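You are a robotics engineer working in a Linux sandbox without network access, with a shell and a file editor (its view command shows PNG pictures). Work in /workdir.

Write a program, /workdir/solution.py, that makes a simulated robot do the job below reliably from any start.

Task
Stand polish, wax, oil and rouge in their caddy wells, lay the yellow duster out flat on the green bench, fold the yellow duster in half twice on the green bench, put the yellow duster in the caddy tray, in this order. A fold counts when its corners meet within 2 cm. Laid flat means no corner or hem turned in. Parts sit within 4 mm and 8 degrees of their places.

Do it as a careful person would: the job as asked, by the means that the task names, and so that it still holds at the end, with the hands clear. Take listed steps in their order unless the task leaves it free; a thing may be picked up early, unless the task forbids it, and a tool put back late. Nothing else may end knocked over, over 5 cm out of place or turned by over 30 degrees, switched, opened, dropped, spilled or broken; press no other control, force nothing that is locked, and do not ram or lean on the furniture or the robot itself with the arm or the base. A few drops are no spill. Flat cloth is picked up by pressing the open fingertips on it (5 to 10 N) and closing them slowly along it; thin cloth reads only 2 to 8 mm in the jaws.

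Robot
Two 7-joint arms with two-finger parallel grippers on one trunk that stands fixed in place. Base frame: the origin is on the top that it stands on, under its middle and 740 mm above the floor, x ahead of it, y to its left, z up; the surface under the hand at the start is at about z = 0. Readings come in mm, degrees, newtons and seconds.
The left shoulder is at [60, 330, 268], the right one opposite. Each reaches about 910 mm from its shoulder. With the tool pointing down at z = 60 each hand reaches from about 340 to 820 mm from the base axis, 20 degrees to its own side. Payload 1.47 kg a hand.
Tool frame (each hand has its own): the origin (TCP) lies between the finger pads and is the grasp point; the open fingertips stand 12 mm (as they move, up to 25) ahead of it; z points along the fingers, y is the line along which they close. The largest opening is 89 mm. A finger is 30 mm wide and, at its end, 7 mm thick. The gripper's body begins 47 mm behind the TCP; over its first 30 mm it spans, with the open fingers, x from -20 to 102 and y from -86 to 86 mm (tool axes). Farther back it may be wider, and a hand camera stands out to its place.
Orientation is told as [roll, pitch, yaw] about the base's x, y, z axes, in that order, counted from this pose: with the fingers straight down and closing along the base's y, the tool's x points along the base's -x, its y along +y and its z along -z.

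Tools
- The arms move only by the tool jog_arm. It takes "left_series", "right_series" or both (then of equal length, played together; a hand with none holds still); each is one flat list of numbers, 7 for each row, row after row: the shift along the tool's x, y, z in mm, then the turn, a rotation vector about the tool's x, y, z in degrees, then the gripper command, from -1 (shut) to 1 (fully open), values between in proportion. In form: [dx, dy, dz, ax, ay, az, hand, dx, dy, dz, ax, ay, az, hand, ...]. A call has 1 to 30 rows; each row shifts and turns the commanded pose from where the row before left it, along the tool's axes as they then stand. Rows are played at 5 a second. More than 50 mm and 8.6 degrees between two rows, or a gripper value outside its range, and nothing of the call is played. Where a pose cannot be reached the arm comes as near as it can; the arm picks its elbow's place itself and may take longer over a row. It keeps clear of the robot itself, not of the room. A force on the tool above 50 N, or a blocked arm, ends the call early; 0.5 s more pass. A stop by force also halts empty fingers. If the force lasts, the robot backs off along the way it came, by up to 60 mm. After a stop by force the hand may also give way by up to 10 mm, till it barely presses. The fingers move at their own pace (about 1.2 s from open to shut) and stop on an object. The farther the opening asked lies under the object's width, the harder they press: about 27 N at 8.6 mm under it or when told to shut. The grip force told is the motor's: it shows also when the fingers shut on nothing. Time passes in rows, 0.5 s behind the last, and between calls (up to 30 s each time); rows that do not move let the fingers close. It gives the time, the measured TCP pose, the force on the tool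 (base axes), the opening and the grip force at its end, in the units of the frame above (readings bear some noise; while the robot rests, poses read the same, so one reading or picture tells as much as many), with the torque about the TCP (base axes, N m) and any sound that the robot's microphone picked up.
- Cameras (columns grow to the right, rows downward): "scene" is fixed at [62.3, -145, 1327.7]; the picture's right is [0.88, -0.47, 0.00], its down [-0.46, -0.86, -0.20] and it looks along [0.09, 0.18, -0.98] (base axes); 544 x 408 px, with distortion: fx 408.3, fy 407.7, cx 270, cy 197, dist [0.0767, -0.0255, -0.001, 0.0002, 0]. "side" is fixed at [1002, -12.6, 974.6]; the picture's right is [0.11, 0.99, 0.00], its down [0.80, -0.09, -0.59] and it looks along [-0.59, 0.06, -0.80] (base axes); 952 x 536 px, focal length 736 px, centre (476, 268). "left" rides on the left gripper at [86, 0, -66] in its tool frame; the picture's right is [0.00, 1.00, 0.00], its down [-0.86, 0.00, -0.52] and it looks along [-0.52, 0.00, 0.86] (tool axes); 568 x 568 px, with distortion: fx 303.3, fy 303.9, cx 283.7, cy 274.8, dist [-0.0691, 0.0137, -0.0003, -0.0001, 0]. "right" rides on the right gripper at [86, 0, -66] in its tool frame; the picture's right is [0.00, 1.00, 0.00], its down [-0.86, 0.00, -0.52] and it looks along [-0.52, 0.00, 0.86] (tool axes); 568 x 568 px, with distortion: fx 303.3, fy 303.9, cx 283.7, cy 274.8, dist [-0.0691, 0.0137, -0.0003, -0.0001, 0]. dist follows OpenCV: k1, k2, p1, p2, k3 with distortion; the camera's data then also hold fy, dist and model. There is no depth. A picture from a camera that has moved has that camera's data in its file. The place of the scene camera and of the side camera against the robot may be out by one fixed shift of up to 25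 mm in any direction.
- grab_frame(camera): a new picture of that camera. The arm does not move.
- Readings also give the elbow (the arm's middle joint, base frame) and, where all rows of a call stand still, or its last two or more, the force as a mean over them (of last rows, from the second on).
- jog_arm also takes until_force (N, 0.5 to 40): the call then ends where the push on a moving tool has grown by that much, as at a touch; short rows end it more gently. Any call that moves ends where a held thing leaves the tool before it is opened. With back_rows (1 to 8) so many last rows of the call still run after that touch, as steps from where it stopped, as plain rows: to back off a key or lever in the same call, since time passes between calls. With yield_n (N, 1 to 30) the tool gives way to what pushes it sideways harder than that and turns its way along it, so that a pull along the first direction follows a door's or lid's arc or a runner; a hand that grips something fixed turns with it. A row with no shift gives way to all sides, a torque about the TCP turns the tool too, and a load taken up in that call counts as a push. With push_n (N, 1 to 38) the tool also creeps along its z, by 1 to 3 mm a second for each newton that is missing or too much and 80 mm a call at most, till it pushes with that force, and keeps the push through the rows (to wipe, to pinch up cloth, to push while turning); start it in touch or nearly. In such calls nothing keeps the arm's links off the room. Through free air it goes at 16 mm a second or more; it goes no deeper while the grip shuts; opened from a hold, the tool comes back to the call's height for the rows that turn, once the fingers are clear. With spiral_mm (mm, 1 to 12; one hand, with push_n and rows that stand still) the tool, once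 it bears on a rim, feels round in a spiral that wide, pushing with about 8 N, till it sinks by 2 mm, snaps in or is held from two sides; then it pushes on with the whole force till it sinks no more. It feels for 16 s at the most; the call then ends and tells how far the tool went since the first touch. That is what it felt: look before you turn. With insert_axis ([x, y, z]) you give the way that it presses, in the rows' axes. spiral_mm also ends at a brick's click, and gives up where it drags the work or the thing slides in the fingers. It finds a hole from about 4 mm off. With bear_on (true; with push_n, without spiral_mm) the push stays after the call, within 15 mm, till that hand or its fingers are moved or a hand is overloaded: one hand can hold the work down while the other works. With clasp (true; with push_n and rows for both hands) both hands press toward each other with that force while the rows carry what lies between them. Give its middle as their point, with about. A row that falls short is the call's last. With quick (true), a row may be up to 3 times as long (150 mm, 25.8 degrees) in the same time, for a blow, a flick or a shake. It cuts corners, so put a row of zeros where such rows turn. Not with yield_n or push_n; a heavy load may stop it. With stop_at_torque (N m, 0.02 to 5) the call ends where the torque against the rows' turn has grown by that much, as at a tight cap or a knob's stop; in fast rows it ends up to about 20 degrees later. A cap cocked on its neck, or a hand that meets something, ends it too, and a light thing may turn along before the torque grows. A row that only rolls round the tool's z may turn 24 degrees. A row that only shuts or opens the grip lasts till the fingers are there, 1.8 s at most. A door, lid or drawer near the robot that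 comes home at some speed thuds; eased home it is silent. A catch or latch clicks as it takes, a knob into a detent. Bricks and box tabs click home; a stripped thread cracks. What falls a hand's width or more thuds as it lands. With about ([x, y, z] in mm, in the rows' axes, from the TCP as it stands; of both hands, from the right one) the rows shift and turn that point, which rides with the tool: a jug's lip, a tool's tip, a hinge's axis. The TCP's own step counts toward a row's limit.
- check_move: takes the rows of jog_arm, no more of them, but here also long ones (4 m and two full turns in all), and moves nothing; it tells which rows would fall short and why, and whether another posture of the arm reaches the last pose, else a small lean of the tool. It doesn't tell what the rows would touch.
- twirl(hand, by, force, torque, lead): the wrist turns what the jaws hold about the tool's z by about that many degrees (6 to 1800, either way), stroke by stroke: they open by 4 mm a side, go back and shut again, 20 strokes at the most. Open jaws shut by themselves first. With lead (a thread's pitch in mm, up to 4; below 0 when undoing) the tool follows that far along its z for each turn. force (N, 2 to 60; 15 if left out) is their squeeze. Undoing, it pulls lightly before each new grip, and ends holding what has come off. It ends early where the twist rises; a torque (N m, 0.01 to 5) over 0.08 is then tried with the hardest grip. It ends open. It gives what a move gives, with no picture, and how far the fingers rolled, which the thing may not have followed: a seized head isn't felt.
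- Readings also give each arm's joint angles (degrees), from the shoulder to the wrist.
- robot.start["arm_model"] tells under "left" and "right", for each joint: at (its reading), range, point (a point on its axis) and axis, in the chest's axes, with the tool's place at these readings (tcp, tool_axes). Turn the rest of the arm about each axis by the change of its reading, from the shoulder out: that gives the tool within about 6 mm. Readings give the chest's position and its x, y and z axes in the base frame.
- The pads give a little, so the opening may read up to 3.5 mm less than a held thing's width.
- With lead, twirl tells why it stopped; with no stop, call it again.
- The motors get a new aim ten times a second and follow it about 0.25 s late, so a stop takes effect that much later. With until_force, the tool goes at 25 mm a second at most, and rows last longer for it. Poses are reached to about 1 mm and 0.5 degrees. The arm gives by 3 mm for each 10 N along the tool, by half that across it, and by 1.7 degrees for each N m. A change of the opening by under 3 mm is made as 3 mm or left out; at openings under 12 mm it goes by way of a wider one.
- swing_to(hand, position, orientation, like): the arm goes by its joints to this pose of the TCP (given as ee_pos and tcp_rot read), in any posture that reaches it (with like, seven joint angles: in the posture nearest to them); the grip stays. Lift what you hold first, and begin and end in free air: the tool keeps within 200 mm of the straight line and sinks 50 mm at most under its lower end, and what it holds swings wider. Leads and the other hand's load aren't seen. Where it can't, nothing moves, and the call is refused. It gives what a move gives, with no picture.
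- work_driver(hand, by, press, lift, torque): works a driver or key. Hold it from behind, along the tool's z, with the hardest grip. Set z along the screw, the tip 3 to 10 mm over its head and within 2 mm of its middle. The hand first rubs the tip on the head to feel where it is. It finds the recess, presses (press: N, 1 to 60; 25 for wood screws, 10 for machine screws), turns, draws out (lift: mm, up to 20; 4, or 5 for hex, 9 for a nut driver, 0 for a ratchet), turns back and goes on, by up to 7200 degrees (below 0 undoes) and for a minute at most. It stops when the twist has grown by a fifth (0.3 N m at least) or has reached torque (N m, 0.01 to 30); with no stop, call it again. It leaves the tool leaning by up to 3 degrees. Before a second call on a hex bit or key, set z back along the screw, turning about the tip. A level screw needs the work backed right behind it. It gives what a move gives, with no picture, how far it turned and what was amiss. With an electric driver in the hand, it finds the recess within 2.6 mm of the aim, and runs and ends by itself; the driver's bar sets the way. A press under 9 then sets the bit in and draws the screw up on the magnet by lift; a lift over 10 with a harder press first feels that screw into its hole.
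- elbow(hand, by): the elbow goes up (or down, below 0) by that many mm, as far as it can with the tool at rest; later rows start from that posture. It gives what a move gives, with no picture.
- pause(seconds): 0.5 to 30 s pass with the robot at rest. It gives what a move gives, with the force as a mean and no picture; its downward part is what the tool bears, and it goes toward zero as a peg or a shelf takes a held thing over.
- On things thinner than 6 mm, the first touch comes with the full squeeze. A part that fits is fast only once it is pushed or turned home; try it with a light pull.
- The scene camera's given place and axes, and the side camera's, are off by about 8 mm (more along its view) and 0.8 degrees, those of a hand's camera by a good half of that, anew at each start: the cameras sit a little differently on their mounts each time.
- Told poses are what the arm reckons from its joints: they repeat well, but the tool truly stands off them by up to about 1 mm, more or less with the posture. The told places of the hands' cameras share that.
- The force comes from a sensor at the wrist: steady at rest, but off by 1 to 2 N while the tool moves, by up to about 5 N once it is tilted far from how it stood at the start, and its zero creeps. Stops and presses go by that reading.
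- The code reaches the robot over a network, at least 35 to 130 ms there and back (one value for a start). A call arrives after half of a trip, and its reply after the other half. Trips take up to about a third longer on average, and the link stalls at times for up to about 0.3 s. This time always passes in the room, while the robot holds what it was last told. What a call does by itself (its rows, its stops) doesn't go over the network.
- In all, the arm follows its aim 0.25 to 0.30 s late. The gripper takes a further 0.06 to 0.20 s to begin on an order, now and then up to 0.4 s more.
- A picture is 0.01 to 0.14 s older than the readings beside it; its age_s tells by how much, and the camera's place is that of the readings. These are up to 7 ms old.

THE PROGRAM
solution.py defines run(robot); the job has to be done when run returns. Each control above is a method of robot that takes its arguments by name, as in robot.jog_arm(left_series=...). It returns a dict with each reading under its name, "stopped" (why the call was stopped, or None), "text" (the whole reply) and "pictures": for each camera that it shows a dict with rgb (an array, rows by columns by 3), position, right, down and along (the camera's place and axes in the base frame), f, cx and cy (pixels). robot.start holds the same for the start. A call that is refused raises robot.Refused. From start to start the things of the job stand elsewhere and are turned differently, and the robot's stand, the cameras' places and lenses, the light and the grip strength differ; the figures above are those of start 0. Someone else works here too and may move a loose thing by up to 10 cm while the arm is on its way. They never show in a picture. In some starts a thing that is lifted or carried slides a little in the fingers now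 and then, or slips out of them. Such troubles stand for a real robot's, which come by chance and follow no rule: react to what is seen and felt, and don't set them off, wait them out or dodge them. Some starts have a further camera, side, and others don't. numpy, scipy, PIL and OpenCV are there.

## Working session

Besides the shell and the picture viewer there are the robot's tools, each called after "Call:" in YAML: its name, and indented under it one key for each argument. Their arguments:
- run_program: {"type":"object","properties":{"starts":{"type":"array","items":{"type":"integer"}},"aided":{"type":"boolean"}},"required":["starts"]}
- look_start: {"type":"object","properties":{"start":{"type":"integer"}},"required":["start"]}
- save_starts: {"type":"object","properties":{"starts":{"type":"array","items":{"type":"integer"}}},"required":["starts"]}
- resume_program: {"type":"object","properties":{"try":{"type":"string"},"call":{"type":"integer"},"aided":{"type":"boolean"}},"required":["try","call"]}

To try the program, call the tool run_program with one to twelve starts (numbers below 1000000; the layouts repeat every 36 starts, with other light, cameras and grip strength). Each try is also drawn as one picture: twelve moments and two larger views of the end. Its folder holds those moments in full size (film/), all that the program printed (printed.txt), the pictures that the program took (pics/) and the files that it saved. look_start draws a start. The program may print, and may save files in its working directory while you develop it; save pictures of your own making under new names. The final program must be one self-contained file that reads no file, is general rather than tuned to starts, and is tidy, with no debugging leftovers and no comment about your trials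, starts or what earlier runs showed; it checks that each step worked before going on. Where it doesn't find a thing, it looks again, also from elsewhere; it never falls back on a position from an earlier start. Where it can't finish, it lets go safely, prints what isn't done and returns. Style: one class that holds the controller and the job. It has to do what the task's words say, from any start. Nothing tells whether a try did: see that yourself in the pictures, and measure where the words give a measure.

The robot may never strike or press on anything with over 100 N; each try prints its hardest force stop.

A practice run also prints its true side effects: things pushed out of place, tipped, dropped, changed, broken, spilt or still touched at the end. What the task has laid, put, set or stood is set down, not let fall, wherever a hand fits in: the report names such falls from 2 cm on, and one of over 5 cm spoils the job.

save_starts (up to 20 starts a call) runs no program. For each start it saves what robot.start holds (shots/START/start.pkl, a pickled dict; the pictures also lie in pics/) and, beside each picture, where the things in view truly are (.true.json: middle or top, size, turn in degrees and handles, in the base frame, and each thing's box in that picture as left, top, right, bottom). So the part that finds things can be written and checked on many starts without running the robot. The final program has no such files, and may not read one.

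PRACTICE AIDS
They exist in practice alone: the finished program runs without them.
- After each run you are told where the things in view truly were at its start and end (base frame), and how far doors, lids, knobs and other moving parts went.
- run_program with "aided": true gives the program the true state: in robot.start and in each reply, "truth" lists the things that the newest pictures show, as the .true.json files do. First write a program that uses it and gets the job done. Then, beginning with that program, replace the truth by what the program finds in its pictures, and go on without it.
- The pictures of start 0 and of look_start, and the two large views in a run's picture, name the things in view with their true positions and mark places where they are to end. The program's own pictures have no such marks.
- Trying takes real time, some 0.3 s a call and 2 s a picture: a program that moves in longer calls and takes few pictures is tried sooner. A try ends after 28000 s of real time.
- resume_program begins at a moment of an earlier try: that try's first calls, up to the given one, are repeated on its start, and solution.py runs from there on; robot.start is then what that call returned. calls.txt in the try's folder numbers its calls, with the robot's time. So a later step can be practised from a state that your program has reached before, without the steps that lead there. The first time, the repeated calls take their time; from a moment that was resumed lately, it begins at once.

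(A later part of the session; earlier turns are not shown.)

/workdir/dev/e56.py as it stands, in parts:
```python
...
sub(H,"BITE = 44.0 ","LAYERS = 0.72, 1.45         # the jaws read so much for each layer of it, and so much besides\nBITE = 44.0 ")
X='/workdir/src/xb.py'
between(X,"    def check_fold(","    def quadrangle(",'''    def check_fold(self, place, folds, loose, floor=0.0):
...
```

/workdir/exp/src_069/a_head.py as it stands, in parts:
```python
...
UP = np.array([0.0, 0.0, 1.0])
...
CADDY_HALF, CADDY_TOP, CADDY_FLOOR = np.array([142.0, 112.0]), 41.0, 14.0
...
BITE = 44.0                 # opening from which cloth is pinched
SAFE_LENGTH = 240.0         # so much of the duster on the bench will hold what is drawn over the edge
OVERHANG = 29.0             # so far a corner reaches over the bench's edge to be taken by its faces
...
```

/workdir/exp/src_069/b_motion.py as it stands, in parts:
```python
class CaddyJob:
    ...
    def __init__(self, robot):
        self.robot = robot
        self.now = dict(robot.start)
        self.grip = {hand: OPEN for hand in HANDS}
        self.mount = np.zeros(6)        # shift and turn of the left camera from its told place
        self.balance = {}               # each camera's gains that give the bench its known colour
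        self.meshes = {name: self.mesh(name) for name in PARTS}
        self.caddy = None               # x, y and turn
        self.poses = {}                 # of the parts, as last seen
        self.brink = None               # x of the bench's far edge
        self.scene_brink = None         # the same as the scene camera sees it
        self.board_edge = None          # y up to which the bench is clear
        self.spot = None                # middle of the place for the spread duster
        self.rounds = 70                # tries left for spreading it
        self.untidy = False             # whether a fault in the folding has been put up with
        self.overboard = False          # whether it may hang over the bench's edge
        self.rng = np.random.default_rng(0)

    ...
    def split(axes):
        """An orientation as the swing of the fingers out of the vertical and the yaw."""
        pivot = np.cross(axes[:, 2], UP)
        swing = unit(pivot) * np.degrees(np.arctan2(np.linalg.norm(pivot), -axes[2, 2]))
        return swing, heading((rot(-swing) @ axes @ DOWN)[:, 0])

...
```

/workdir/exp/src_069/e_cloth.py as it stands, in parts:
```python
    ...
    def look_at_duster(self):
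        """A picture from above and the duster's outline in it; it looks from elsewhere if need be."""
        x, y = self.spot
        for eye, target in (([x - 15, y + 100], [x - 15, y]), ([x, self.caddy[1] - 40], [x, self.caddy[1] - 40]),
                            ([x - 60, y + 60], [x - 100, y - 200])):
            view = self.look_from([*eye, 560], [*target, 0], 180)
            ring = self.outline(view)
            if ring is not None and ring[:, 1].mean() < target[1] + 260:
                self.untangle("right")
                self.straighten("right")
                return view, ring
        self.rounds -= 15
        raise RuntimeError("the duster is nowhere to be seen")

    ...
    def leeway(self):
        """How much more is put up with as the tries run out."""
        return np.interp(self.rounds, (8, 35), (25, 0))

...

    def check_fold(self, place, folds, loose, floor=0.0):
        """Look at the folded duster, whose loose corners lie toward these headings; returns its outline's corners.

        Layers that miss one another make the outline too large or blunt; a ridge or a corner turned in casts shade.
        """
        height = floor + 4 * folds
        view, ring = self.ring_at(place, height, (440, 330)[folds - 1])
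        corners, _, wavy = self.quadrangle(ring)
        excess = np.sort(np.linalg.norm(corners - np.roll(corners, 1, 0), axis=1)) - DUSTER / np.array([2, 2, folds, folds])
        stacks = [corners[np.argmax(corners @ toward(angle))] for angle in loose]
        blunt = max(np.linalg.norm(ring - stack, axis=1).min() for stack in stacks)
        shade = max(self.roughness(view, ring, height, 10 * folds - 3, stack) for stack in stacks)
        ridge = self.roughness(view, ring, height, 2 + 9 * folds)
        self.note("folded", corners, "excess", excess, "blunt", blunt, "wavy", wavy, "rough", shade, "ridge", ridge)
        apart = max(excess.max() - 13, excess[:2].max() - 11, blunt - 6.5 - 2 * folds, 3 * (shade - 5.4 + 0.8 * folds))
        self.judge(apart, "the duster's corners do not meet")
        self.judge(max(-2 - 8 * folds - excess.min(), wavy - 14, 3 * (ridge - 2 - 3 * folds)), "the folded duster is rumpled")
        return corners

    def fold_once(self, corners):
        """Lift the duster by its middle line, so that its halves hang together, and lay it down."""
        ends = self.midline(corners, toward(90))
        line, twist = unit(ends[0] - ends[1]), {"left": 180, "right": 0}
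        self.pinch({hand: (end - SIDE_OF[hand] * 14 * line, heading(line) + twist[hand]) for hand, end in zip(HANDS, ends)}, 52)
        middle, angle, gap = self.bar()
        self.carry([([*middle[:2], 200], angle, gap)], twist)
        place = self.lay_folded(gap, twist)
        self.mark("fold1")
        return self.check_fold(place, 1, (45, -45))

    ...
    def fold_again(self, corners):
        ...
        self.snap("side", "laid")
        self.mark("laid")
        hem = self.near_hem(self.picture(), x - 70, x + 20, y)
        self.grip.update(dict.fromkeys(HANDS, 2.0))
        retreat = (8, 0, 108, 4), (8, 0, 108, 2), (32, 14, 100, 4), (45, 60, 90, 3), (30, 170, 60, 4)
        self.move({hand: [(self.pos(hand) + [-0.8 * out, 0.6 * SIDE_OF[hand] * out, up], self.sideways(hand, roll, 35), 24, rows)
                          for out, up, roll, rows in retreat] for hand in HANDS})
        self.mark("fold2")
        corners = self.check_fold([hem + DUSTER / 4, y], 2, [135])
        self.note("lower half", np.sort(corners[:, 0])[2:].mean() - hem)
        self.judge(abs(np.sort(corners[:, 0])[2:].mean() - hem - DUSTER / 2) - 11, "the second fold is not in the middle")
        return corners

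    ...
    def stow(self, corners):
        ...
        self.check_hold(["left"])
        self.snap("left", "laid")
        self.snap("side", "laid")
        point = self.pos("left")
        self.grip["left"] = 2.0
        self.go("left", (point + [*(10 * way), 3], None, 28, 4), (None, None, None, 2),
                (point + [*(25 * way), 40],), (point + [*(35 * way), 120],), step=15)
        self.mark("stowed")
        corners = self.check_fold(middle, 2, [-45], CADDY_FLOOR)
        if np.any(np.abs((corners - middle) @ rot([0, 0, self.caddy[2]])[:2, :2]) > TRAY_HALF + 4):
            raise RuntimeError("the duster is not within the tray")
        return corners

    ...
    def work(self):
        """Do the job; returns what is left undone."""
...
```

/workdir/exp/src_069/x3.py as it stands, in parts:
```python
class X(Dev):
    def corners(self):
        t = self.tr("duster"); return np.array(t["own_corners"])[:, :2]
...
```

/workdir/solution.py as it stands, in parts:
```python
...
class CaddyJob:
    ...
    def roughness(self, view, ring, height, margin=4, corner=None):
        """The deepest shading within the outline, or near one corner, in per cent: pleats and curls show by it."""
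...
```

View /workdir/viz/n2.png

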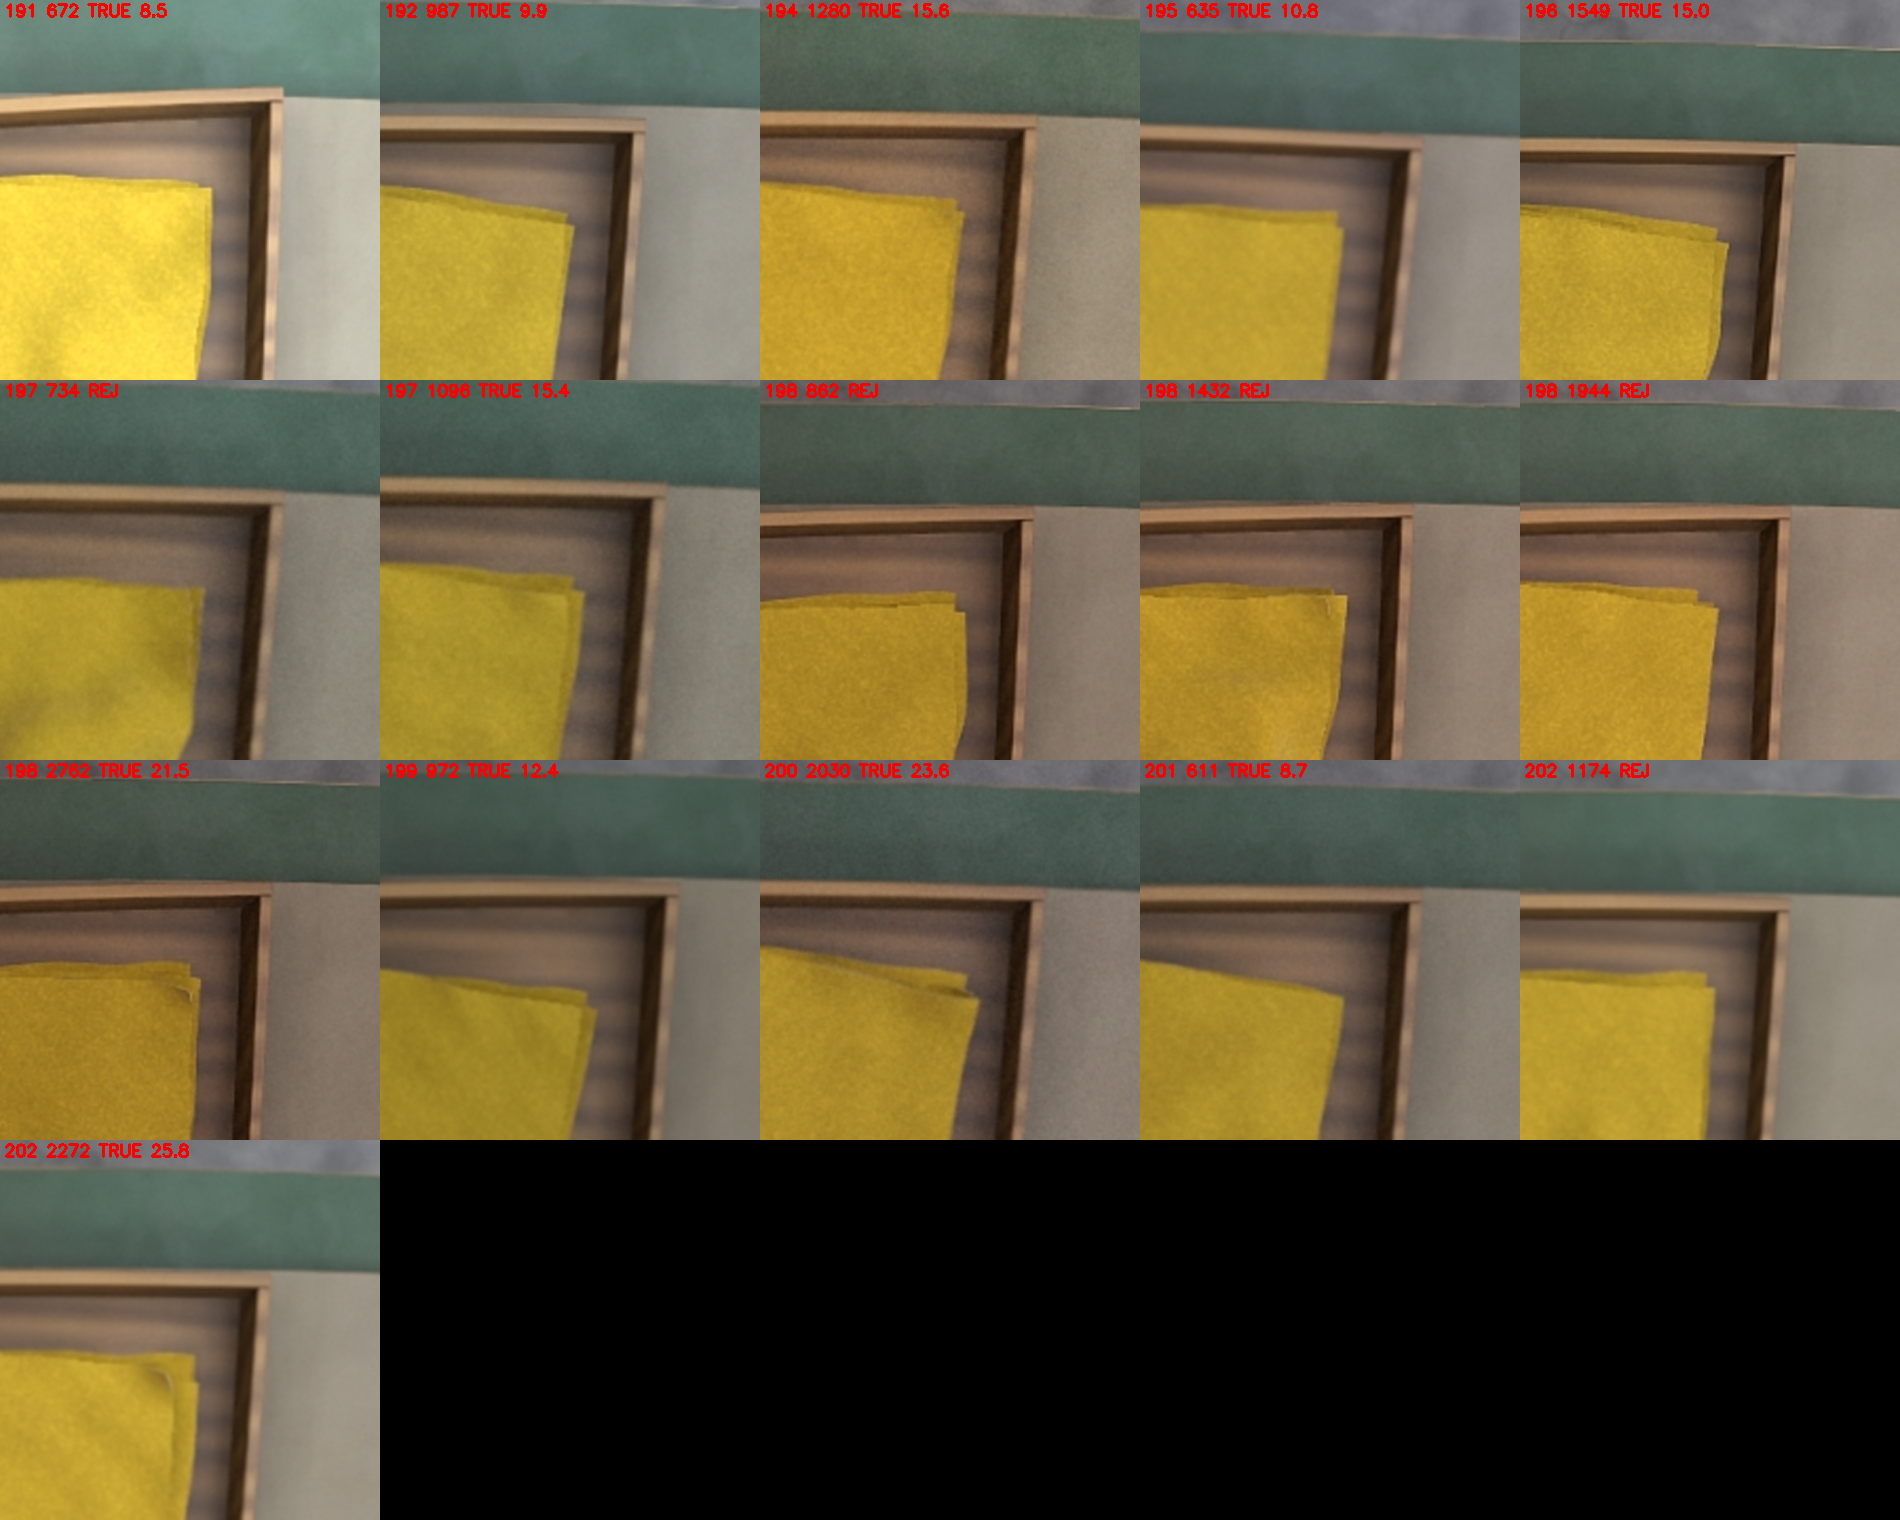

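```bash
cd /workdir; cat > /tmp/e3.py <<'E'
P='/workdir/src/'
def sub(f,a,b,n=1):
    s=open(P+f).read(); assert s.count(a)==n,(f,a,s.count(a)); open(P+f,'w').write(s.replace(a,b))
H,B,E='a_head.py b_motion.py e_cloth.py'.split()
sub(H,'SAFE_LENGTH = 240.0','SAFE_LENGTH = 278.0')
sub(B,'self.rounds = 70                # tries','self.rounds = 135               # tries')
sub(E,'np.interp(self.rounds, (8, 35), (25, 0))','np.interp(self.rounds, (8, 30), (25, 0))')
sub(E,'self.rounds -= 15','self.rounds -= 25')
sub(E,'def check_fold(self, place, folds, loose, floor=0.0):','def check_fold(self, place, folds, loose, shades, floor=0.0):')
sub(E,'''        Layers that miss one another make the outline too large or blunt; a ridge or a corner turned in casts shade.
''','''        Layers that miss one another make the outline too large or blunt; a ridge or a curled corner casts shade.
        shades tells, for margins within the outline, how much of it is allowed near those corners.
''')
sub(E,'''        shade = max(self.roughness(view, ring, height, 10 * folds - 3, stack) for stack in stacks)
''','''        shade = max(self.roughness(view, ring, height, margin, stack) - most for margin, most in shades.items() for stack in stacks)
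''')
sub(E,'3 * (shade - 5.4 + 0.8 * folds))','3 * shade)')
sub(E,'self.check_fold(place, 1, (45, -45))','self.check_fold(place, 1, (45, -45), {7: 4.6})')
sub(E,'y], 2, [135])','y], 2, [135], {17: 3.8})')
sub(E,'self.check_fold(middle, 2, [-45], CADDY_FLOOR)','self.check_fold(middle, 2, [-45], {7: 5.8, 17: 3.8}, CADDY_FLOOR)')
E
python3 /tmp/e3.py && ./final.sh && cp solution.py exp/solution_final.py && diff exp/solution_069.py solution.py; awk 'length>132' solution.py
timeout 200 python3 dev/replay.py 068_start113 2>&1 | tail -7
cat >> solution.py <<'E'


import time
plain_run = run


class TimeUp(BaseException):
    pass


class Probe(CaddyJob):
    began = time.time()

    def picture(self, camera="left"):
        view = super().picture(camera)
        self.true = next((t for t in self.now.get("truth") or [] if "duster" in t["name"]), None)
        return view

    def look_at_duster(self):
        if time.time() - self.began > 2400:
            raise TimeUp
        seen = super().look_at_duster()
        print("LOOK", self.now["t"], self.rounds, self.true and (np.array(self.true["own_corners"]).astype(int).tolist(), self.true["lies_open"]), file=open("log.txt", "a"))
        return seen

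    def report(self, news):
        c = np.array(self.true["own_corners"]) if getattr(self, "true", None) else np.zeros((4, 3))
        gaps = np.sort(np.linalg.norm(c - c[:, None], axis=2), 1)
        if "left the tool" not in str(news):
            super().report(f"{news} [pairs {gaps[:, 1].max():.1f}, all {gaps.max():.1f}]")


def run(robot):
    if "truth" not in robot.start:
        return plain_run(robot)
    try:
        print(Probe(robot).work() or "DONE")
    except TimeUp:
        print("TEST TIME UP")
E
python3 -c "import ast;ast.parse(open('/workdir/solution.py').read())"
```

```text
50c50
< SAFE_LENGTH = 240.0         # so much of the duster on the bench will hold what is drawn over the edge
---
> SAFE_LENGTH = 278.0         # so much of the duster on the bench will hold what is drawn over the edge
116c116
<         self.rounds = 70                # tries left for spreading it
---
>         self.rounds = 135               # tries left for spreading it
1018c1018
<         self.rounds -= 15
---
>         self.rounds -= 25
1272c1272
<         return np.interp(self.rounds, (8, 35), (25, 0))
---
>         return np.interp(self.rounds, (8, 30), (25, 0))
1349c1349
<     def check_fold(self, place, folds, loose, floor=0.0):
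---
>     def check_fold(self, place, folds, loose, shades, floor=0.0):
1352c1352,1353
<         Layers that miss one another make the outline too large or blunt; a ridge or a corner turned in casts shade.
---
>         Layers that miss one another make the outline too large or blunt; a ridge or a curled corner casts shade.
>         shades tells, for margins within the outline, how much of it is allowed near those corners.
1360c1361
<         shade = max(self.roughness(view, ring, height, 10 * folds - 3, stack) for stack in stacks)
---
>         shade = max(self.roughness(view, ring, height, margin, stack) - most for margin, most in shades.items() for stack in stacks)
1362c1363
<         apart = max(excess.max() - 13, excess[:2].max() - 11, blunt - 6.5 - 2 * folds, 3 * (shade - 5.4 + 0.8 * folds))
---
>         apart = max(excess.max() - 13, excess[:2].max() - 11, blunt - 6.5 - 2 * folds, 3 * shade)
1375c1376
<         return self.check_fold(place, 1, (45, -45))
---
>         return self.check_fold(place, 1, (45, -45), {7: 4.6})
1456c1457
<         corners = self.check_fold([hem + DUSTER / 4, y], 2, [135])
---
>         corners = self.check_fold([hem + DUSTER / 4, y], 2, [135], {17: 3.8})
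1498c1499
<         corners = self.check_fold(middle, 2, [-45], CADDY_FLOOR)
---
>         corners = self.check_fold(middle, 2, [-45], {7: 5.8, 17: 3.8}, CADDY_FLOOR)
  319 s: the duster lies flat
  348 s: the duster is folded once
  367 s: stopped in row 2 (left hand): the held thing left the tool; the commanded pose is now the measured one
  404 s: the duster is folded twice
  469 s: the duster is in the tray
MISMATCH at 215 program jog_arm record ('grab_frame', 'scene', 'bench')
replay ended at 215
```

```bash
cd /workdir && ls exp | tail -20 && diff solution.py exp/solution_final.py | head -150 && ls runs | tail -15
```

```text
e_cloth_033.py
e_cloth_old.py
f1.pkl
f2.pkl
queue.txt
rough.pkl
solution_022.py
solution_069.py
solution_final.py
src_025
src_036
src_041
src_046
src_054
src_056
src_056b
src_064
src_068
src_069
tipped.pkl
1545,1583d1544
< 
< 
< import time
< plain_run = run
< 
< 
< class TimeUp(BaseException):
<     pass
< 
< 
< class Probe(CaddyJob):
<     began = time.time()
< 
<     def picture(self, camera="left"):
<         view = super().picture(camera)
<         self.true = next((t for t in self.now.get("truth") or [] if "duster" in t["name"]), None)
<         return view
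< 
<     def look_at_duster(self):
<         if time.time() - self.began > 2400:
<             raise TimeUp
<         seen = super().look_at_duster()
<         print("LOOK", self.now["t"], self.rounds, self.true and (np.array(self.true["own_corners"]).astype(int).tolist(), self.true["lies_open"]), file=open("log.txt", "a"))
<         return seen
< 
<     def report(self, news):
<         c = np.array(self.true["own_corners"]) if getattr(self, "true", None) else np.zeros((4, 3))
<         gaps = np.sort(np.linalg.norm(c - c[:, None], axis=2), 1)
<         if "left the tool" not in str(news):
<             super().report(f"{news} [pairs {gaps[:, 1].max():.1f}, all {gaps.max():.1f}]")
< 
< 
< def run(robot):
<     if "truth" not in robot.start:
<         return plain_run(robot)
<     try:
<         print(Probe(robot).work() or "DONE")
<     except TimeUp:
<         print("TEST TIME UP")
068_start116
068_start117
068_start118
069_start191
069_start192
069_start193
069_start194
069_start195
069_start196
069_start197
069_start198
069_start199
069_start200
069_start201
069_start202
```

```bash
cd /workdir && nohup sh -c 'sleep 2100; cp /workdir/exp/solution_final.py /workdir/solution.py' >/dev/null 2>&1 &
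cd /workdir && python3 -c "import ast;ast.parse(open('solution.py').read());print('ok')"
```

```text
ok
```

Call:
run_program:
  starts: [119,120,121,122,123,124,125,126,127,128,129,130]
  aided: true

```text
start 119: the program ran to its end; ended at 617 s after 256 calls; force stops 0; side effects: none; picture: runs/070_start119/film.png
truly, at the start (base frame, mm): small oil bottle middle [512.0, 170.0, 53.0], turned 90.0 degrees; brass polish bottle middle [450.0, 175.0, 57.0], turned 58.0 degrees; wax tin middle [289.0, 186.0, 34.0], turned 74.0 degrees; red rouge bar middle [337.0, 64.0, 12.0], turned -177.0 degrees; yellow duster middle [321.0, -68.0, 22.0], its own corners [[356.0, -28.0, 1.0], [443.0, -89.0, 2.0], [274.0, -27.0, 47.0], [204.0, -7.0, 1.0]], 23% lying open; green bench top [200.0, 195.0, 0.0], turned -90.0 degrees; caddy tray top [429.0, 351.0, 14.0], turned 90.0 degrees; polishing board middle [400.0, 295.0, 5.0], turned 90.0 degrees; oak polishing caddy middle [400.0, 351.0, 25.0], turned 90.0 degrees
truly, at the end (base frame, mm): small oil bottle middle [292.0, 381.0, 58.0], turned -154.0 degrees; brass polish bottle middle [291.0, 265.0, 62.0], turned 169.0 degrees; wax tin middle [292.0, 328.0, 39.0], turned -105.0 degrees; red rouge bar middle [291.0, 435.0, 49.0], turned -90.0 degrees; yellow duster middle [431.0, 345.0, 18.0], its own corners [[513.0, 270.0, 15.0], [509.0, 271.0, 24.0], [510.0, 267.0, 21.0], [512.0, 273.0, 17.0]], 26% lying open; green bench top [200.0, 195.0, 0.0], turned -90.0 degrees; caddy tray top [429.0, 351.0, 14.0], turned 90.0 degrees; oak polishing caddy middle [400.0, 351.0, 25.0], turned 90.0 degrees; polishing board middle [400.0, 295.0, 5.0], turned 90.0 degrees
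  452 s: the duster lies flat [pairs 335.0, all 473.1]
  482 s: the duster is folded once [pairs 5.5, all 336.0]
  537 s: the duster is folded twice [pairs 3.5, all 15.1]
  598 s: the duster is in the tray [pairs 5.1, all 9.9]
DONE

start 120: the program ran to its end; ended at 743 s after 305 calls; force stops 0; side effects: none; picture: runs/070_start120/film.png
truly, at the start (base frame, mm): small oil bottle middle [512.0, 170.0, 53.0], turned 90.0 degrees; brass polish bottle middle [299.0, 186.0, 57.0], turned -139.0 degrees; wax tin middle [377.0, 106.0, 31.0], turned -169.0 degrees; red rouge bar middle [483.0, 124.0, 44.0], turned -130.0 degrees; yellow duster middle [376.0, -21.0, 23.0], its own corners [[385.0, 35.0, 1.0], [482.0, 7.0, 1.0], [331.0, -12.0, 53.0], [269.0, 8.0, 1.0]], 21% lying open; green bench top [200.0, 195.0, 0.0], turned -90.0 degrees; caddy tray top [429.0, 351.0, 14.0], turned 90.0 degrees; oak polishing caddy middle [400.0, 351.0, 25.0], turned 90.0 degrees; polishing board middle [400.0, 295.0, 5.0], turned 90.0 degrees
truly, at the end (base frame, mm): small oil bottle middle [292.0, 380.0, 58.0], turned 111.0 degrees; brass polish bottle middle [292.0, 266.0, 62.0], turned -10.0 degrees; wax tin middle [292.0, 328.0, 39.0], turned -32.0 degrees; red rouge bar middle [291.0, 435.0, 49.0], turned -90.0 degrees; yellow duster middle [522.0, -79.0, -13.0], its own corners [[399.0, -81.0, 12.0], [370.0, -215.0, 1.0], [622.0, -204.0, -94.0], [607.0, -39.0, -109.0]], 52% lying open; green bench top [200.0, 195.0, 0.0], turned -90.0 degrees; caddy tray top [429.0, 351.0, 14.0], turned 90.0 degrees; polishing board middle [400.0, 295.0, 5.0], turned 90.0 degrees; oak polishing caddy middle [400.0, 351.0, 25.0], turned 90.0 degrees
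  447 s: the duster lies flat [pairs 334.0, all 476.7]
  485 s: the duster is folded once [pairs 11.2, all 341.2]
  510 s: the duster's layers have slid on each other; the duster is spread anew [pairs 10.7, all 340.0]
TEST TIME UP

start 121: the program ran to its end; ended at 687 s after 291 calls; force stops 0; side effects: none; picture: runs/070_start121/film.png
truly, at the start (base frame, mm): small oil bottle middle [512.0, 170.0, 53.0], turned 90.0 degrees; brass polish bottle middle [366.0, 156.0, 57.0], turned -159.0 degrees; wax tin middle [533.0, 103.0, 30.0], turned -108.0 degrees; red rouge bar middle [438.0, 134.0, 44.0], turned -45.0 degrees; yellow duster middle [378.0, -71.0, 21.0], its own corners [[414.0, -21.0, 2.0], [493.0, -63.0, 1.0], [342.0, -51.0, 44.0], [289.0, -4.0, 1.0]], 22% lying open; green bench top [200.0, 195.0, 0.0], turned -90.0 degrees; caddy tray top [429.0, 351.0, 14.0], turned 90.0 degrees; oak polishing caddy middle [400.0, 351.0, 25.0], turned 90.0 degrees; polishing board middle [400.0, 295.0, 5.0], turned 90.0 degrees
truly, at the end (base frame, mm): small oil bottle middle [282.0, 379.0, 58.0], turned -176.0 degrees; brass polish bottle middle [285.0, 264.0, 62.0], turned -37.0 degrees; wax tin middle [285.0, 327.0, 39.0], turned 11.0 degrees; red rouge bar middle [281.0, 434.0, 49.0], turned 91.0 degrees; yellow duster middle [424.0, 357.0, 18.0], its own corners [[501.0, 277.0, 17.0], [492.0, 273.0, 25.0], [494.0, 269.0, 19.0], [499.0, 278.0, 20.0]], 26% lying open; green bench top [200.0, 195.0, 0.0], turned -90.0 degrees; caddy tray top [421.0, 353.0, 14.0], turned 91.0 degrees; oak polishing caddy middle [392.0, 352.0, 25.0], turned 91.0 degrees; polishing board middle [400.0, 295.0, 5.0], turned 90.0 degrees
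  512 s: the duster lies flat [pairs 331.0, all 472.4]
  545 s: the duster is folded once [pairs 7.0, all 336.0]
  601 s: the duster is folded twice [pairs 3.3, all 12.0]
  666 s: the duster is in the tray [pairs 7.5, all 12.7]
DONE

start 122: the program ran to its end; ended at 836 s after 346 calls; force stops 0; side effects: none; picture: runs/070_start122/film.png
truly, at the start (base frame, mm): small oil bottle middle [512.0, 120.0, 53.0], turned 90.0 degrees; brass polish bottle middle [358.0, 101.0, 57.0], turned -39.0 degrees; wax tin middle [450.0, 146.0, 34.0], turned -169.0 degrees; red rouge bar middle [497.0, 13.0, 12.0], turned 159.0 degrees; yellow duster middle [313.0, -73.0, 21.0], its own corners [[345.0, -22.0, 1.0], [430.0, -95.0, 1.0], [306.0, -44.0, 44.0], [211.0, 33.0, 6.0]], 23% lying open; green bench top [200.0, 145.0, 0.0], turned -90.0 degrees; caddy tray top [429.0, 301.0, 14.0], turned 90.0 degrees; polishing board middle [400.0, 245.0, 5.0], turned 90.0 degrees; oak polishing caddy middle [400.0, 301.0, 25.0], turned 90.0 degrees
truly, at the end (base frame, mm): small oil bottle middle [291.0, 328.0, 58.0], turned -178.0 degrees; brass polish bottle middle [291.0, 215.0, 62.0], turned 79.0 degrees; wax tin middle [292.0, 275.0, 39.0], turned 171.0 degrees; red rouge bar middle [292.0, 383.0, 49.0], turned -90.0 degrees; yellow duster middle [430.0, 303.0, 23.0], its own corners [[496.0, 213.0, 15.0], [496.0, 217.0, 17.0], [491.0, 216.0, 23.0], [487.0, 221.0, 25.0]], 25% lying open; green bench top [200.0, 145.0, 0.0], turned -90.0 degrees; caddy tray top [430.0, 299.0, 14.0], turned 90.0 degrees; oak polishing caddy middle [401.0, 299.0, 25.0], turned 90.0 degrees; polishing board middle [400.0, 245.0, 5.0], turned 90.0 degrees
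  675 s: the duster lies flat [pairs 331.2, all 468.9]
  707 s: the duster is folded once [pairs 5.8, all 337.0]
  761 s: the duster is folded twice [pairs 5.7, all 16.5]
  833 s: the duster's corners do not meet; the duster is spread anew [pairs 6.7, all 15.7]
TEST TIME UP

start 123: the program ran to its end; ended at 566 s after 253 calls; force stops 0; side effects: none; picture: runs/070_start123/film.png
truly, at the start (base frame, mm): small oil bottle middle [512.0, 170.0, 53.0], turned 90.0 degrees; brass polish bottle middle [285.0, 143.0, 57.0], turned 84.0 degrees; wax tin middle [384.0, 145.0, 34.0], turned 14.0 degrees; red rouge bar middle [447.0, 135.0, 44.0], turned 71.0 degrees; yellow duster middle [334.0, -107.0, 22.0], its own corners [[373.0, -59.0, 1.0], [444.0, -151.0, 4.0], [326.0, -74.0, 48.0], [310.0, -32.0, 1.0]], 21% lying open; green bench top [200.0, 195.0, 0.0], turned -90.0 degrees; caddy tray top [429.0, 351.0, 14.0], turned 90.0 degrees; oak polishing caddy middle [400.0, 351.0, 25.0], turned 90.0 degrees; polishing board middle [400.0, 295.0, 5.0], turned 90.0 degrees
truly, at the end (base frame, mm): small oil bottle middle [292.0, 380.0, 58.0], turned -166.0 degrees; brass polish bottle middle [291.0, 266.0, 62.0], turned -142.0 degrees; wax tin middle [292.0, 328.0, 39.0], turned 99.0 degrees; red rouge bar middle [291.0, 435.0, 49.0], turned 90.0 degrees; yellow duster middle [438.0, 357.0, 21.0], its own corners [[501.0, 268.0, 17.0], [501.0, 272.0, 16.0], [506.0, 272.0, 15.0], [499.0, 271.0, 27.0]], 25% lying open; green bench top [200.0, 195.0, 0.0], turned -90.0 degrees; caddy tray top [429.0, 351.0, 14.0], turned 90.0 degrees; oak polishing caddy middle [400.0, 351.0, 25.0], turned 90.0 degrees; polishing board middle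 [400.0, 295.0, 5.0], turned 90.0 degrees
  394 s: the duster lies flat [pairs 334.0, all 473.1]
  426 s: the duster is folded once [pairs 7.5, all 337.0]
  481 s: the duster is folded twice [pairs 3.0, all 9.8]
  547 s: the duster is in the tray [pairs 10.6, all 13.9]
DONE

start 124: the program ran to its end; ended at 691 s after 275 calls; force stops 0; side effects: none; picture: runs/070_start124/film.png
truly, at the start (base frame, mm): small oil bottle middle [512.0, 170.0, 53.0], turned 90.0 degrees; brass polish bottle middle [262.0, 147.0, 57.0], turned 59.0 degrees; wax tin middle [377.0, 197.0, 34.0], turned -95.0 degrees; red rouge bar middle [487.0, 70.0, 12.0], turned -166.0 degrees; yellow duster middle [396.0, -53.0, 20.0], its own corners [[435.0, -5.0, 1.0], [504.0, -101.0, 1.0], [390.0, -11.0, 38.0], [333.0, 52.0, 1.0]], 23% lying open; green bench top [200.0, 195.0, 0.0], turned -90.0 degrees; caddy tray top [429.0, 351.0, 14.0], turned 90.0 degrees; oak polishing caddy middle [400.0, 351.0, 25.0], turned 90.0 degrees; polishing board middle [400.0, 295.0, 5.0], turned 90.0 degrees
truly, at the end (base frame, mm): small oil bottle middle [290.0, 379.0, 58.0], turned -166.0 degrees; brass polish bottle middle [291.0, 263.0, 62.0], turned -171.0 degrees; wax tin middle [290.0, 327.0, 39.0], turned 87.0 degrees; red rouge bar middle [291.0, 433.0, 49.0], turned -90.0 degrees; yellow duster middle [432.0, 354.0, 19.0], its own corners [[509.0, 280.0, 17.0], [508.0, 271.0, 17.0], [507.0, 272.0, 20.0], [511.0, 281.0, 15.0]], 26% lying open; green bench top [200.0, 195.0, 0.0], turned -90.0 degrees; caddy tray top [428.0, 349.0, 14.0], turned 90.0 degrees; oak polishing caddy middle [399.0, 349.0, 25.0], turned 90.0 degrees; polishing board middle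 [400.0, 295.0, 5.0], turned 90.0 degrees
   80 s: the wax is not square in the jaws [pairs 118.2, all 229.5]
  513 s: the duster lies flat [pairs 333.0, all 470.9]
  548 s: the duster is folded once [pairs 2.4, all 335.0]
  604 s: the duster is folded twice [pairs 6.6, all 18.5]
  671 s: the duster is in the tray [pairs 3.3, all 11.0]
DONE

start 125: the program ran to its end; ended at 759 s after 312 calls; force stops 0; side effects: none; picture: runs/070_start125/film.png
truly, at the start (base frame, mm): small oil bottle middle [512.0, 170.0, 53.0], turned 90.0 degrees; brass polish bottle middle [288.0, 170.0, 57.0], turned 90.0 degrees; wax tin middle [373.0, 146.0, 34.0], turned 99.0 degrees; red rouge bar middle [466.0, 167.0, 44.0], turned -31.0 degrees; yellow duster middle [314.0, -42.0, 24.0], its own corners [[358.0, 11.0, 1.0], [430.0, -70.0, 1.0], [290.0, -11.0, 53.0], [244.0, 32.0, 7.0]], 21% lying open; green bench top [200.0, 195.0, 0.0], turned -90.0 degrees; caddy tray top [429.0, 351.0, 14.0], turned 90.0 degrees; oak polishing caddy middle [400.0, 351.0, 25.0], turned 90.0 degrees; polishing board middle [400.0, 295.0, 5.0], turned 90.0 degrees
truly, at the end (base frame, mm): small oil bottle middle [289.0, 380.0, 58.0], turned 169.0 degrees; brass polish bottle middle [291.0, 265.0, 62.0], turned -126.0 degrees; wax tin middle [290.0, 328.0, 39.0], turned -131.0 degrees; red rouge bar middle [290.0, 434.0, 49.0], turned 90.0 degrees; yellow duster middle [427.0, 351.0, 19.0], its own corners [[506.0, 275.0, 21.0], [497.0, 269.0, 28.0], [496.0, 268.0, 28.0], [506.0, 277.0, 15.0]], 26% lying open; green bench top [200.0, 195.0, 0.0], turned -90.0 degrees; caddy tray top [428.0, 351.0, 14.0], turned 90.0 degrees; oak polishing caddy middle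 [399.0, 351.0, 25.0], turned 90.0 degrees; polishing board middle [400.0, 295.0, 5.0], turned 90.0 degrees
  609 s: the duster lies flat [pairs 331.0, all 473.8]
  640 s: the duster is folded once [pairs 10.3, all 336.1]
  695 s: the duster is folded twice [pairs 11.6, all 20.9]
  755 s: the duster's corners do not meet; the duster is spread anew [pairs 6.3, all 18.7]
TEST TIME UP

start 126: the program ran to its end; ended at 767 s after 325 calls; force stops 0; side effects: none; picture: runs/070_start126/film.png
truly, at the start (base frame, mm): small oil bottle middle [512.0, 170.0, 53.0], turned 90.0 degrees; brass polish bottle middle [271.0, 161.0, 57.0], turned 117.0 degrees; wax tin middle [370.0, 170.0, 34.0], turned 90.0 degrees; red rouge bar middle [469.0, 142.0, 44.0], turned 96.0 degrees; yellow duster middle [319.0, -44.0, 22.0], its own corners [[350.0, 6.0, 1.0], [432.0, -67.0, 6.0], [307.0, -22.0, 59.0], [234.0, 52.0, 6.0]], 22% lying open; green bench top [200.0, 195.0, 0.0], turned -90.0 degrees; caddy tray top [429.0, 351.0, 14.0], turned 90.0 degrees; oak polishing caddy middle [400.0, 351.0, 25.0], turned 90.0 degrees; polishing board middle [400.0, 295.0, 5.0], turned 90.0 degrees
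truly, at the end (base frame, mm): small oil bottle middle [292.0, 381.0, 58.0], turned 169.0 degrees; brass polish bottle middle [291.0, 266.0, 62.0], turned -99.0 degrees; wax tin middle [292.0, 328.0, 39.0], turned -156.0 degrees; red rouge bar middle [291.0, 435.0, 49.0], turned -90.0 degrees; yellow duster middle [385.0, -87.0, 4.0], its own corners [[268.0, -260.0, 1.0], [436.0, -220.0, 5.0], [481.0, 87.0, 2.0], [288.0, 71.0, 1.0]], 72% lying open; green bench top [200.0, 195.0, 0.0], turned -90.0 degrees; caddy tray top [429.0, 351.0, 14.0], turned 90.0 degrees; polishing board middle [400.0, 295.0, 5.0], turned 90.0 degrees; oak polishing caddy middle [400.0, 351.0, 25.0], turned 90.0 degrees
TEST TIME UP

start 127: the program ran to its end; ended at 794 s after 336 calls; force stops 0; side effects: none; picture: runs/070_start127/film.png
truly, at the start (base frame, mm): small oil bottle middle [512.0, 170.0, 53.0], turned 90.0 degrees; brass polish bottle middle [336.0, 57.0, 19.0], turned 178.0 degrees; wax tin middle [358.0, 195.0, 34.0], turned -66.0 degrees; red rouge bar middle [518.0, 129.0, 44.0], turned 90.0 degrees; yellow duster middle [366.0, -34.0, 18.0], its own corners [[427.0, 28.0, 1.0], [492.0, -71.0, 4.0], [306.0, 7.0, 36.0], [278.0, 57.0, 1.0]], 22% lying open; green bench top [200.0, 195.0, 0.0], turned -90.0 degrees; caddy tray top [429.0, 351.0, 14.0], turned 90.0 degrees; oak polishing caddy middle [400.0, 351.0, 25.0], turned 90.0 degrees; polishing board middle [400.0, 295.0, 5.0], turned 90.0 degrees
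truly, at the end (base frame, mm): small oil bottle middle [287.0, 381.0, 58.0], turned -99.0 degrees; brass polish bottle middle [290.0, 266.0, 62.0], turned -137.0 degrees; wax tin middle [289.0, 330.0, 39.0], turned 111.0 degrees; red rouge bar middle [287.0, 436.0, 49.0], turned -90.0 degrees; yellow duster middle [516.0, -79.0, -16.0], its own corners [[368.0, 90.0, 1.0], [365.0, -244.0, 6.0], [603.0, -246.0, -95.0], [607.0, 83.0, -100.0]], 72% lying open; green bench top [200.0, 195.0, 0.0], turned -90.0 degrees; caddy tray top [426.0, 353.0, 14.0], turned 91.0 degrees; polishing board middle [400.0, 295.0, 5.0], turned 90.0 degrees; oak polishing caddy middle [397.0, 353.0, 25.0], turned 91.0 degrees
   50 s: the duster lay against the polish [pairs 118.5, all 249.4]
TEST TIME UP

start 128: the program ran to its end; ended at 863 s after 363 calls; force stops 0; side effects: none; picture: runs/070_start128/film.png
truly, at the start (base frame, mm): small oil bottle middle [512.0, 170.0, 53.0], turned 90.0 degrees; brass polish bottle middle [258.0, 132.0, 57.0], turned -79.0 degrees; wax tin middle [353.0, 151.0, 34.0], turned 81.0 degrees; red rouge bar middle [482.0, 57.0, 18.0], turned 0.0 degrees; yellow duster middle [360.0, -9.0, 19.0], its own corners [[412.0, 32.0, 1.0], [472.0, -62.0, 1.0], [356.0, 36.0, 45.0], [333.0, 64.0, 6.0]], 23% lying open; green bench top [200.0, 195.0, 0.0], turned -90.0 degrees; caddy tray top [429.0, 351.0, 14.0], turned 90.0 degrees; oak polishing caddy middle [400.0, 351.0, 25.0], turned 90.0 degrees; polishing board middle [400.0, 295.0, 5.0], turned 90.0 degrees
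truly, at the end (base frame, mm): small oil bottle middle [292.0, 379.0, 58.0], turned -32.0 degrees; brass polish bottle middle [290.0, 265.0, 62.0], turned 62.0 degrees; wax tin middle [290.0, 327.0, 39.0], turned -168.0 degrees; red rouge bar middle [290.0, 434.0, 49.0], turned -90.0 degrees; yellow duster middle [477.0, -127.0, 9.0], its own corners [[371.0, -27.0, 1.0], [435.0, -236.0, 1.0], [538.0, -257.0, 1.0], [478.0, 48.0, 6.0]], 45% lying open; green bench top [200.0, 195.0, 0.0], turned -90.0 degrees; caddy tray top [429.0, 350.0, 14.0], turned 90.0 degrees; polishing board middle [400.0, 295.0, 5.0], turned 90.0 degrees; oak polishing caddy middle [400.0, 350.0, 25.0], turned 90.0 degrees
  546 s: the duster lies flat [pairs 332.1, all 472.4]
  579 s: the duster is folded once [pairs 4.1, all 337.1]
  641 s: the duster is folded twice [pairs 3.5, all 17.6]
  712 s: the duster is not within the tray; the duster is spread anew [pairs 3.0, all 15.4]
TEST TIME UP

start 129: the program ran to its end; ended at 849 s after 360 calls; force stops 0; side effects: none; picture: runs/070_start129/film.png
truly, at the start (base frame, mm): small oil bottle middle [512.0, 170.0, 53.0], turned 90.0 degrees; brass polish bottle middle [258.0, 174.0, 57.0], turned -136.0 degrees; wax tin middle [354.0, 173.0, 34.0], turned 117.0 degrees; red rouge bar middle [500.0, 122.0, 44.0], turned 157.0 degrees; yellow duster middle [329.0, -67.0, 19.0], its own corners [[367.0, 0.0, 1.0], [452.0, -85.0, 3.0], [303.0, -29.0, 43.0], [262.0, 15.0, 1.0]], 22% lying open; green bench top [200.0, 195.0, 0.0], turned -90.0 degrees; caddy tray top [429.0, 351.0, 14.0], turned 90.0 degrees; polishing board middle [400.0, 295.0, 5.0], turned 90.0 degrees; oak polishing caddy middle [400.0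, 351.0, 25.0], turned 90.0 degrees
truly, at the end (base frame, mm): small oil bottle middle [291.0, 381.0, 58.0], turned -79.0 degrees; brass polish bottle middle [290.0, 266.0, 62.0], turned -5.0 degrees; wax tin middle [291.0, 329.0, 39.0], turned -95.0 degrees; red rouge bar middle [290.0, 435.0, 49.0], turned -90.0 degrees; yellow duster middle [461.0, -5.0, 16.0], its own corners [[435.0, 17.0, 1.0], [560.0, -169.0, 10.0], [372.0, 28.0, 3.0], [345.0, 84.0, 1.0]], 31% lying open; green bench top [200.0, 195.0, 0.0], turned -90.0 degrees; caddy tray top [429.0, 351.0, 14.0], turned 90.0 degrees; polishing board middle [400.0, 295.0, 5.0], turned 90.0 degrees; oak polishing caddy middle [400.0, 351.0, 25.0], turned 90.0 degrees
  405 s: the duster lies flat [pairs 332.0, all 474.5]
  532 s: the duster lies flat [pairs 334.0, all 475.2]
  617 s: the duster lies flat [pairs 335.0, all 476.6]
  650 s: the duster is folded once [pairs 5.7, all 337.0]
  706 s: the duster is folded twice [pairs 4.1, all 7.2]
  770 s: the folded duster is rumpled; the duster is spread anew [pairs 6.6, all 11.4]
TEST TIME UP

start 130: the program ran to its end; ended at 755 s after 321 calls; force stops 0; side effects: none; picture: runs/070_start130/film.png
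truly, at the start (base frame, mm): small oil bottle middle [512.0, 120.0, 53.0], turned 90.0 degrees; brass polish bottle middle [269.0, 93.0, 57.0], turned -72.0 degrees; wax tin middle [341.0, 138.0, 34.0], turned -32.0 degrees; red rouge bar middle [413.0, 143.0, 44.0], turned -114.0 degrees; yellow duster middle [302.0, -84.0, 17.0], its own corners [[338.0, -30.0, 1.0], [414.0, -111.0, 10.0], [273.0, -46.0, 33.0], [214.0, 10.0, 1.0]], 22% lying open; green bench top [200.0, 145.0, 0.0], turned -90.0 degrees; caddy tray top [429.0, 301.0, 14.0], turned 90.0 degrees; oak polishing caddy middle [400.0, 301.0, 25.0], turned 90.0 degrees; polishing board middle [400.0, 245.0, 5.0], turned 90.0 degrees
truly, at the end (base frame, mm): small oil bottle middle [284.0, 334.0, 58.0], turned 177.0 degrees; brass polish bottle middle [283.0, 219.0, 62.0], turned 62.0 degrees; wax tin middle [283.0, 282.0, 39.0], turned 106.0 degrees; red rouge bar middle [285.0, 389.0, 49.0], turned 89.0 degrees; yellow duster middle [402.0, -123.0, 3.0], its own corners [[456.0, -290.0, 6.0], [469.0, -10.0, 2.0], [254.0, 45.0, 5.0], [253.0, -286.0, 1.0]], 75% lying open; green bench top [200.0, 145.0, 0.0], turned -90.0 degrees; caddy tray top [422.0, 303.0, 14.0], turned 89.0 degrees; polishing board middle [400.0, 245.0, 5.0], turned 90.0 degrees; oak polishing caddy middle [393.0, 303.0, 25.0], turned 89.0 degrees
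  345 s: the left hand has no proper hold of the duster [pairs 187.9, all 314.7]
TEST TIME UP
```

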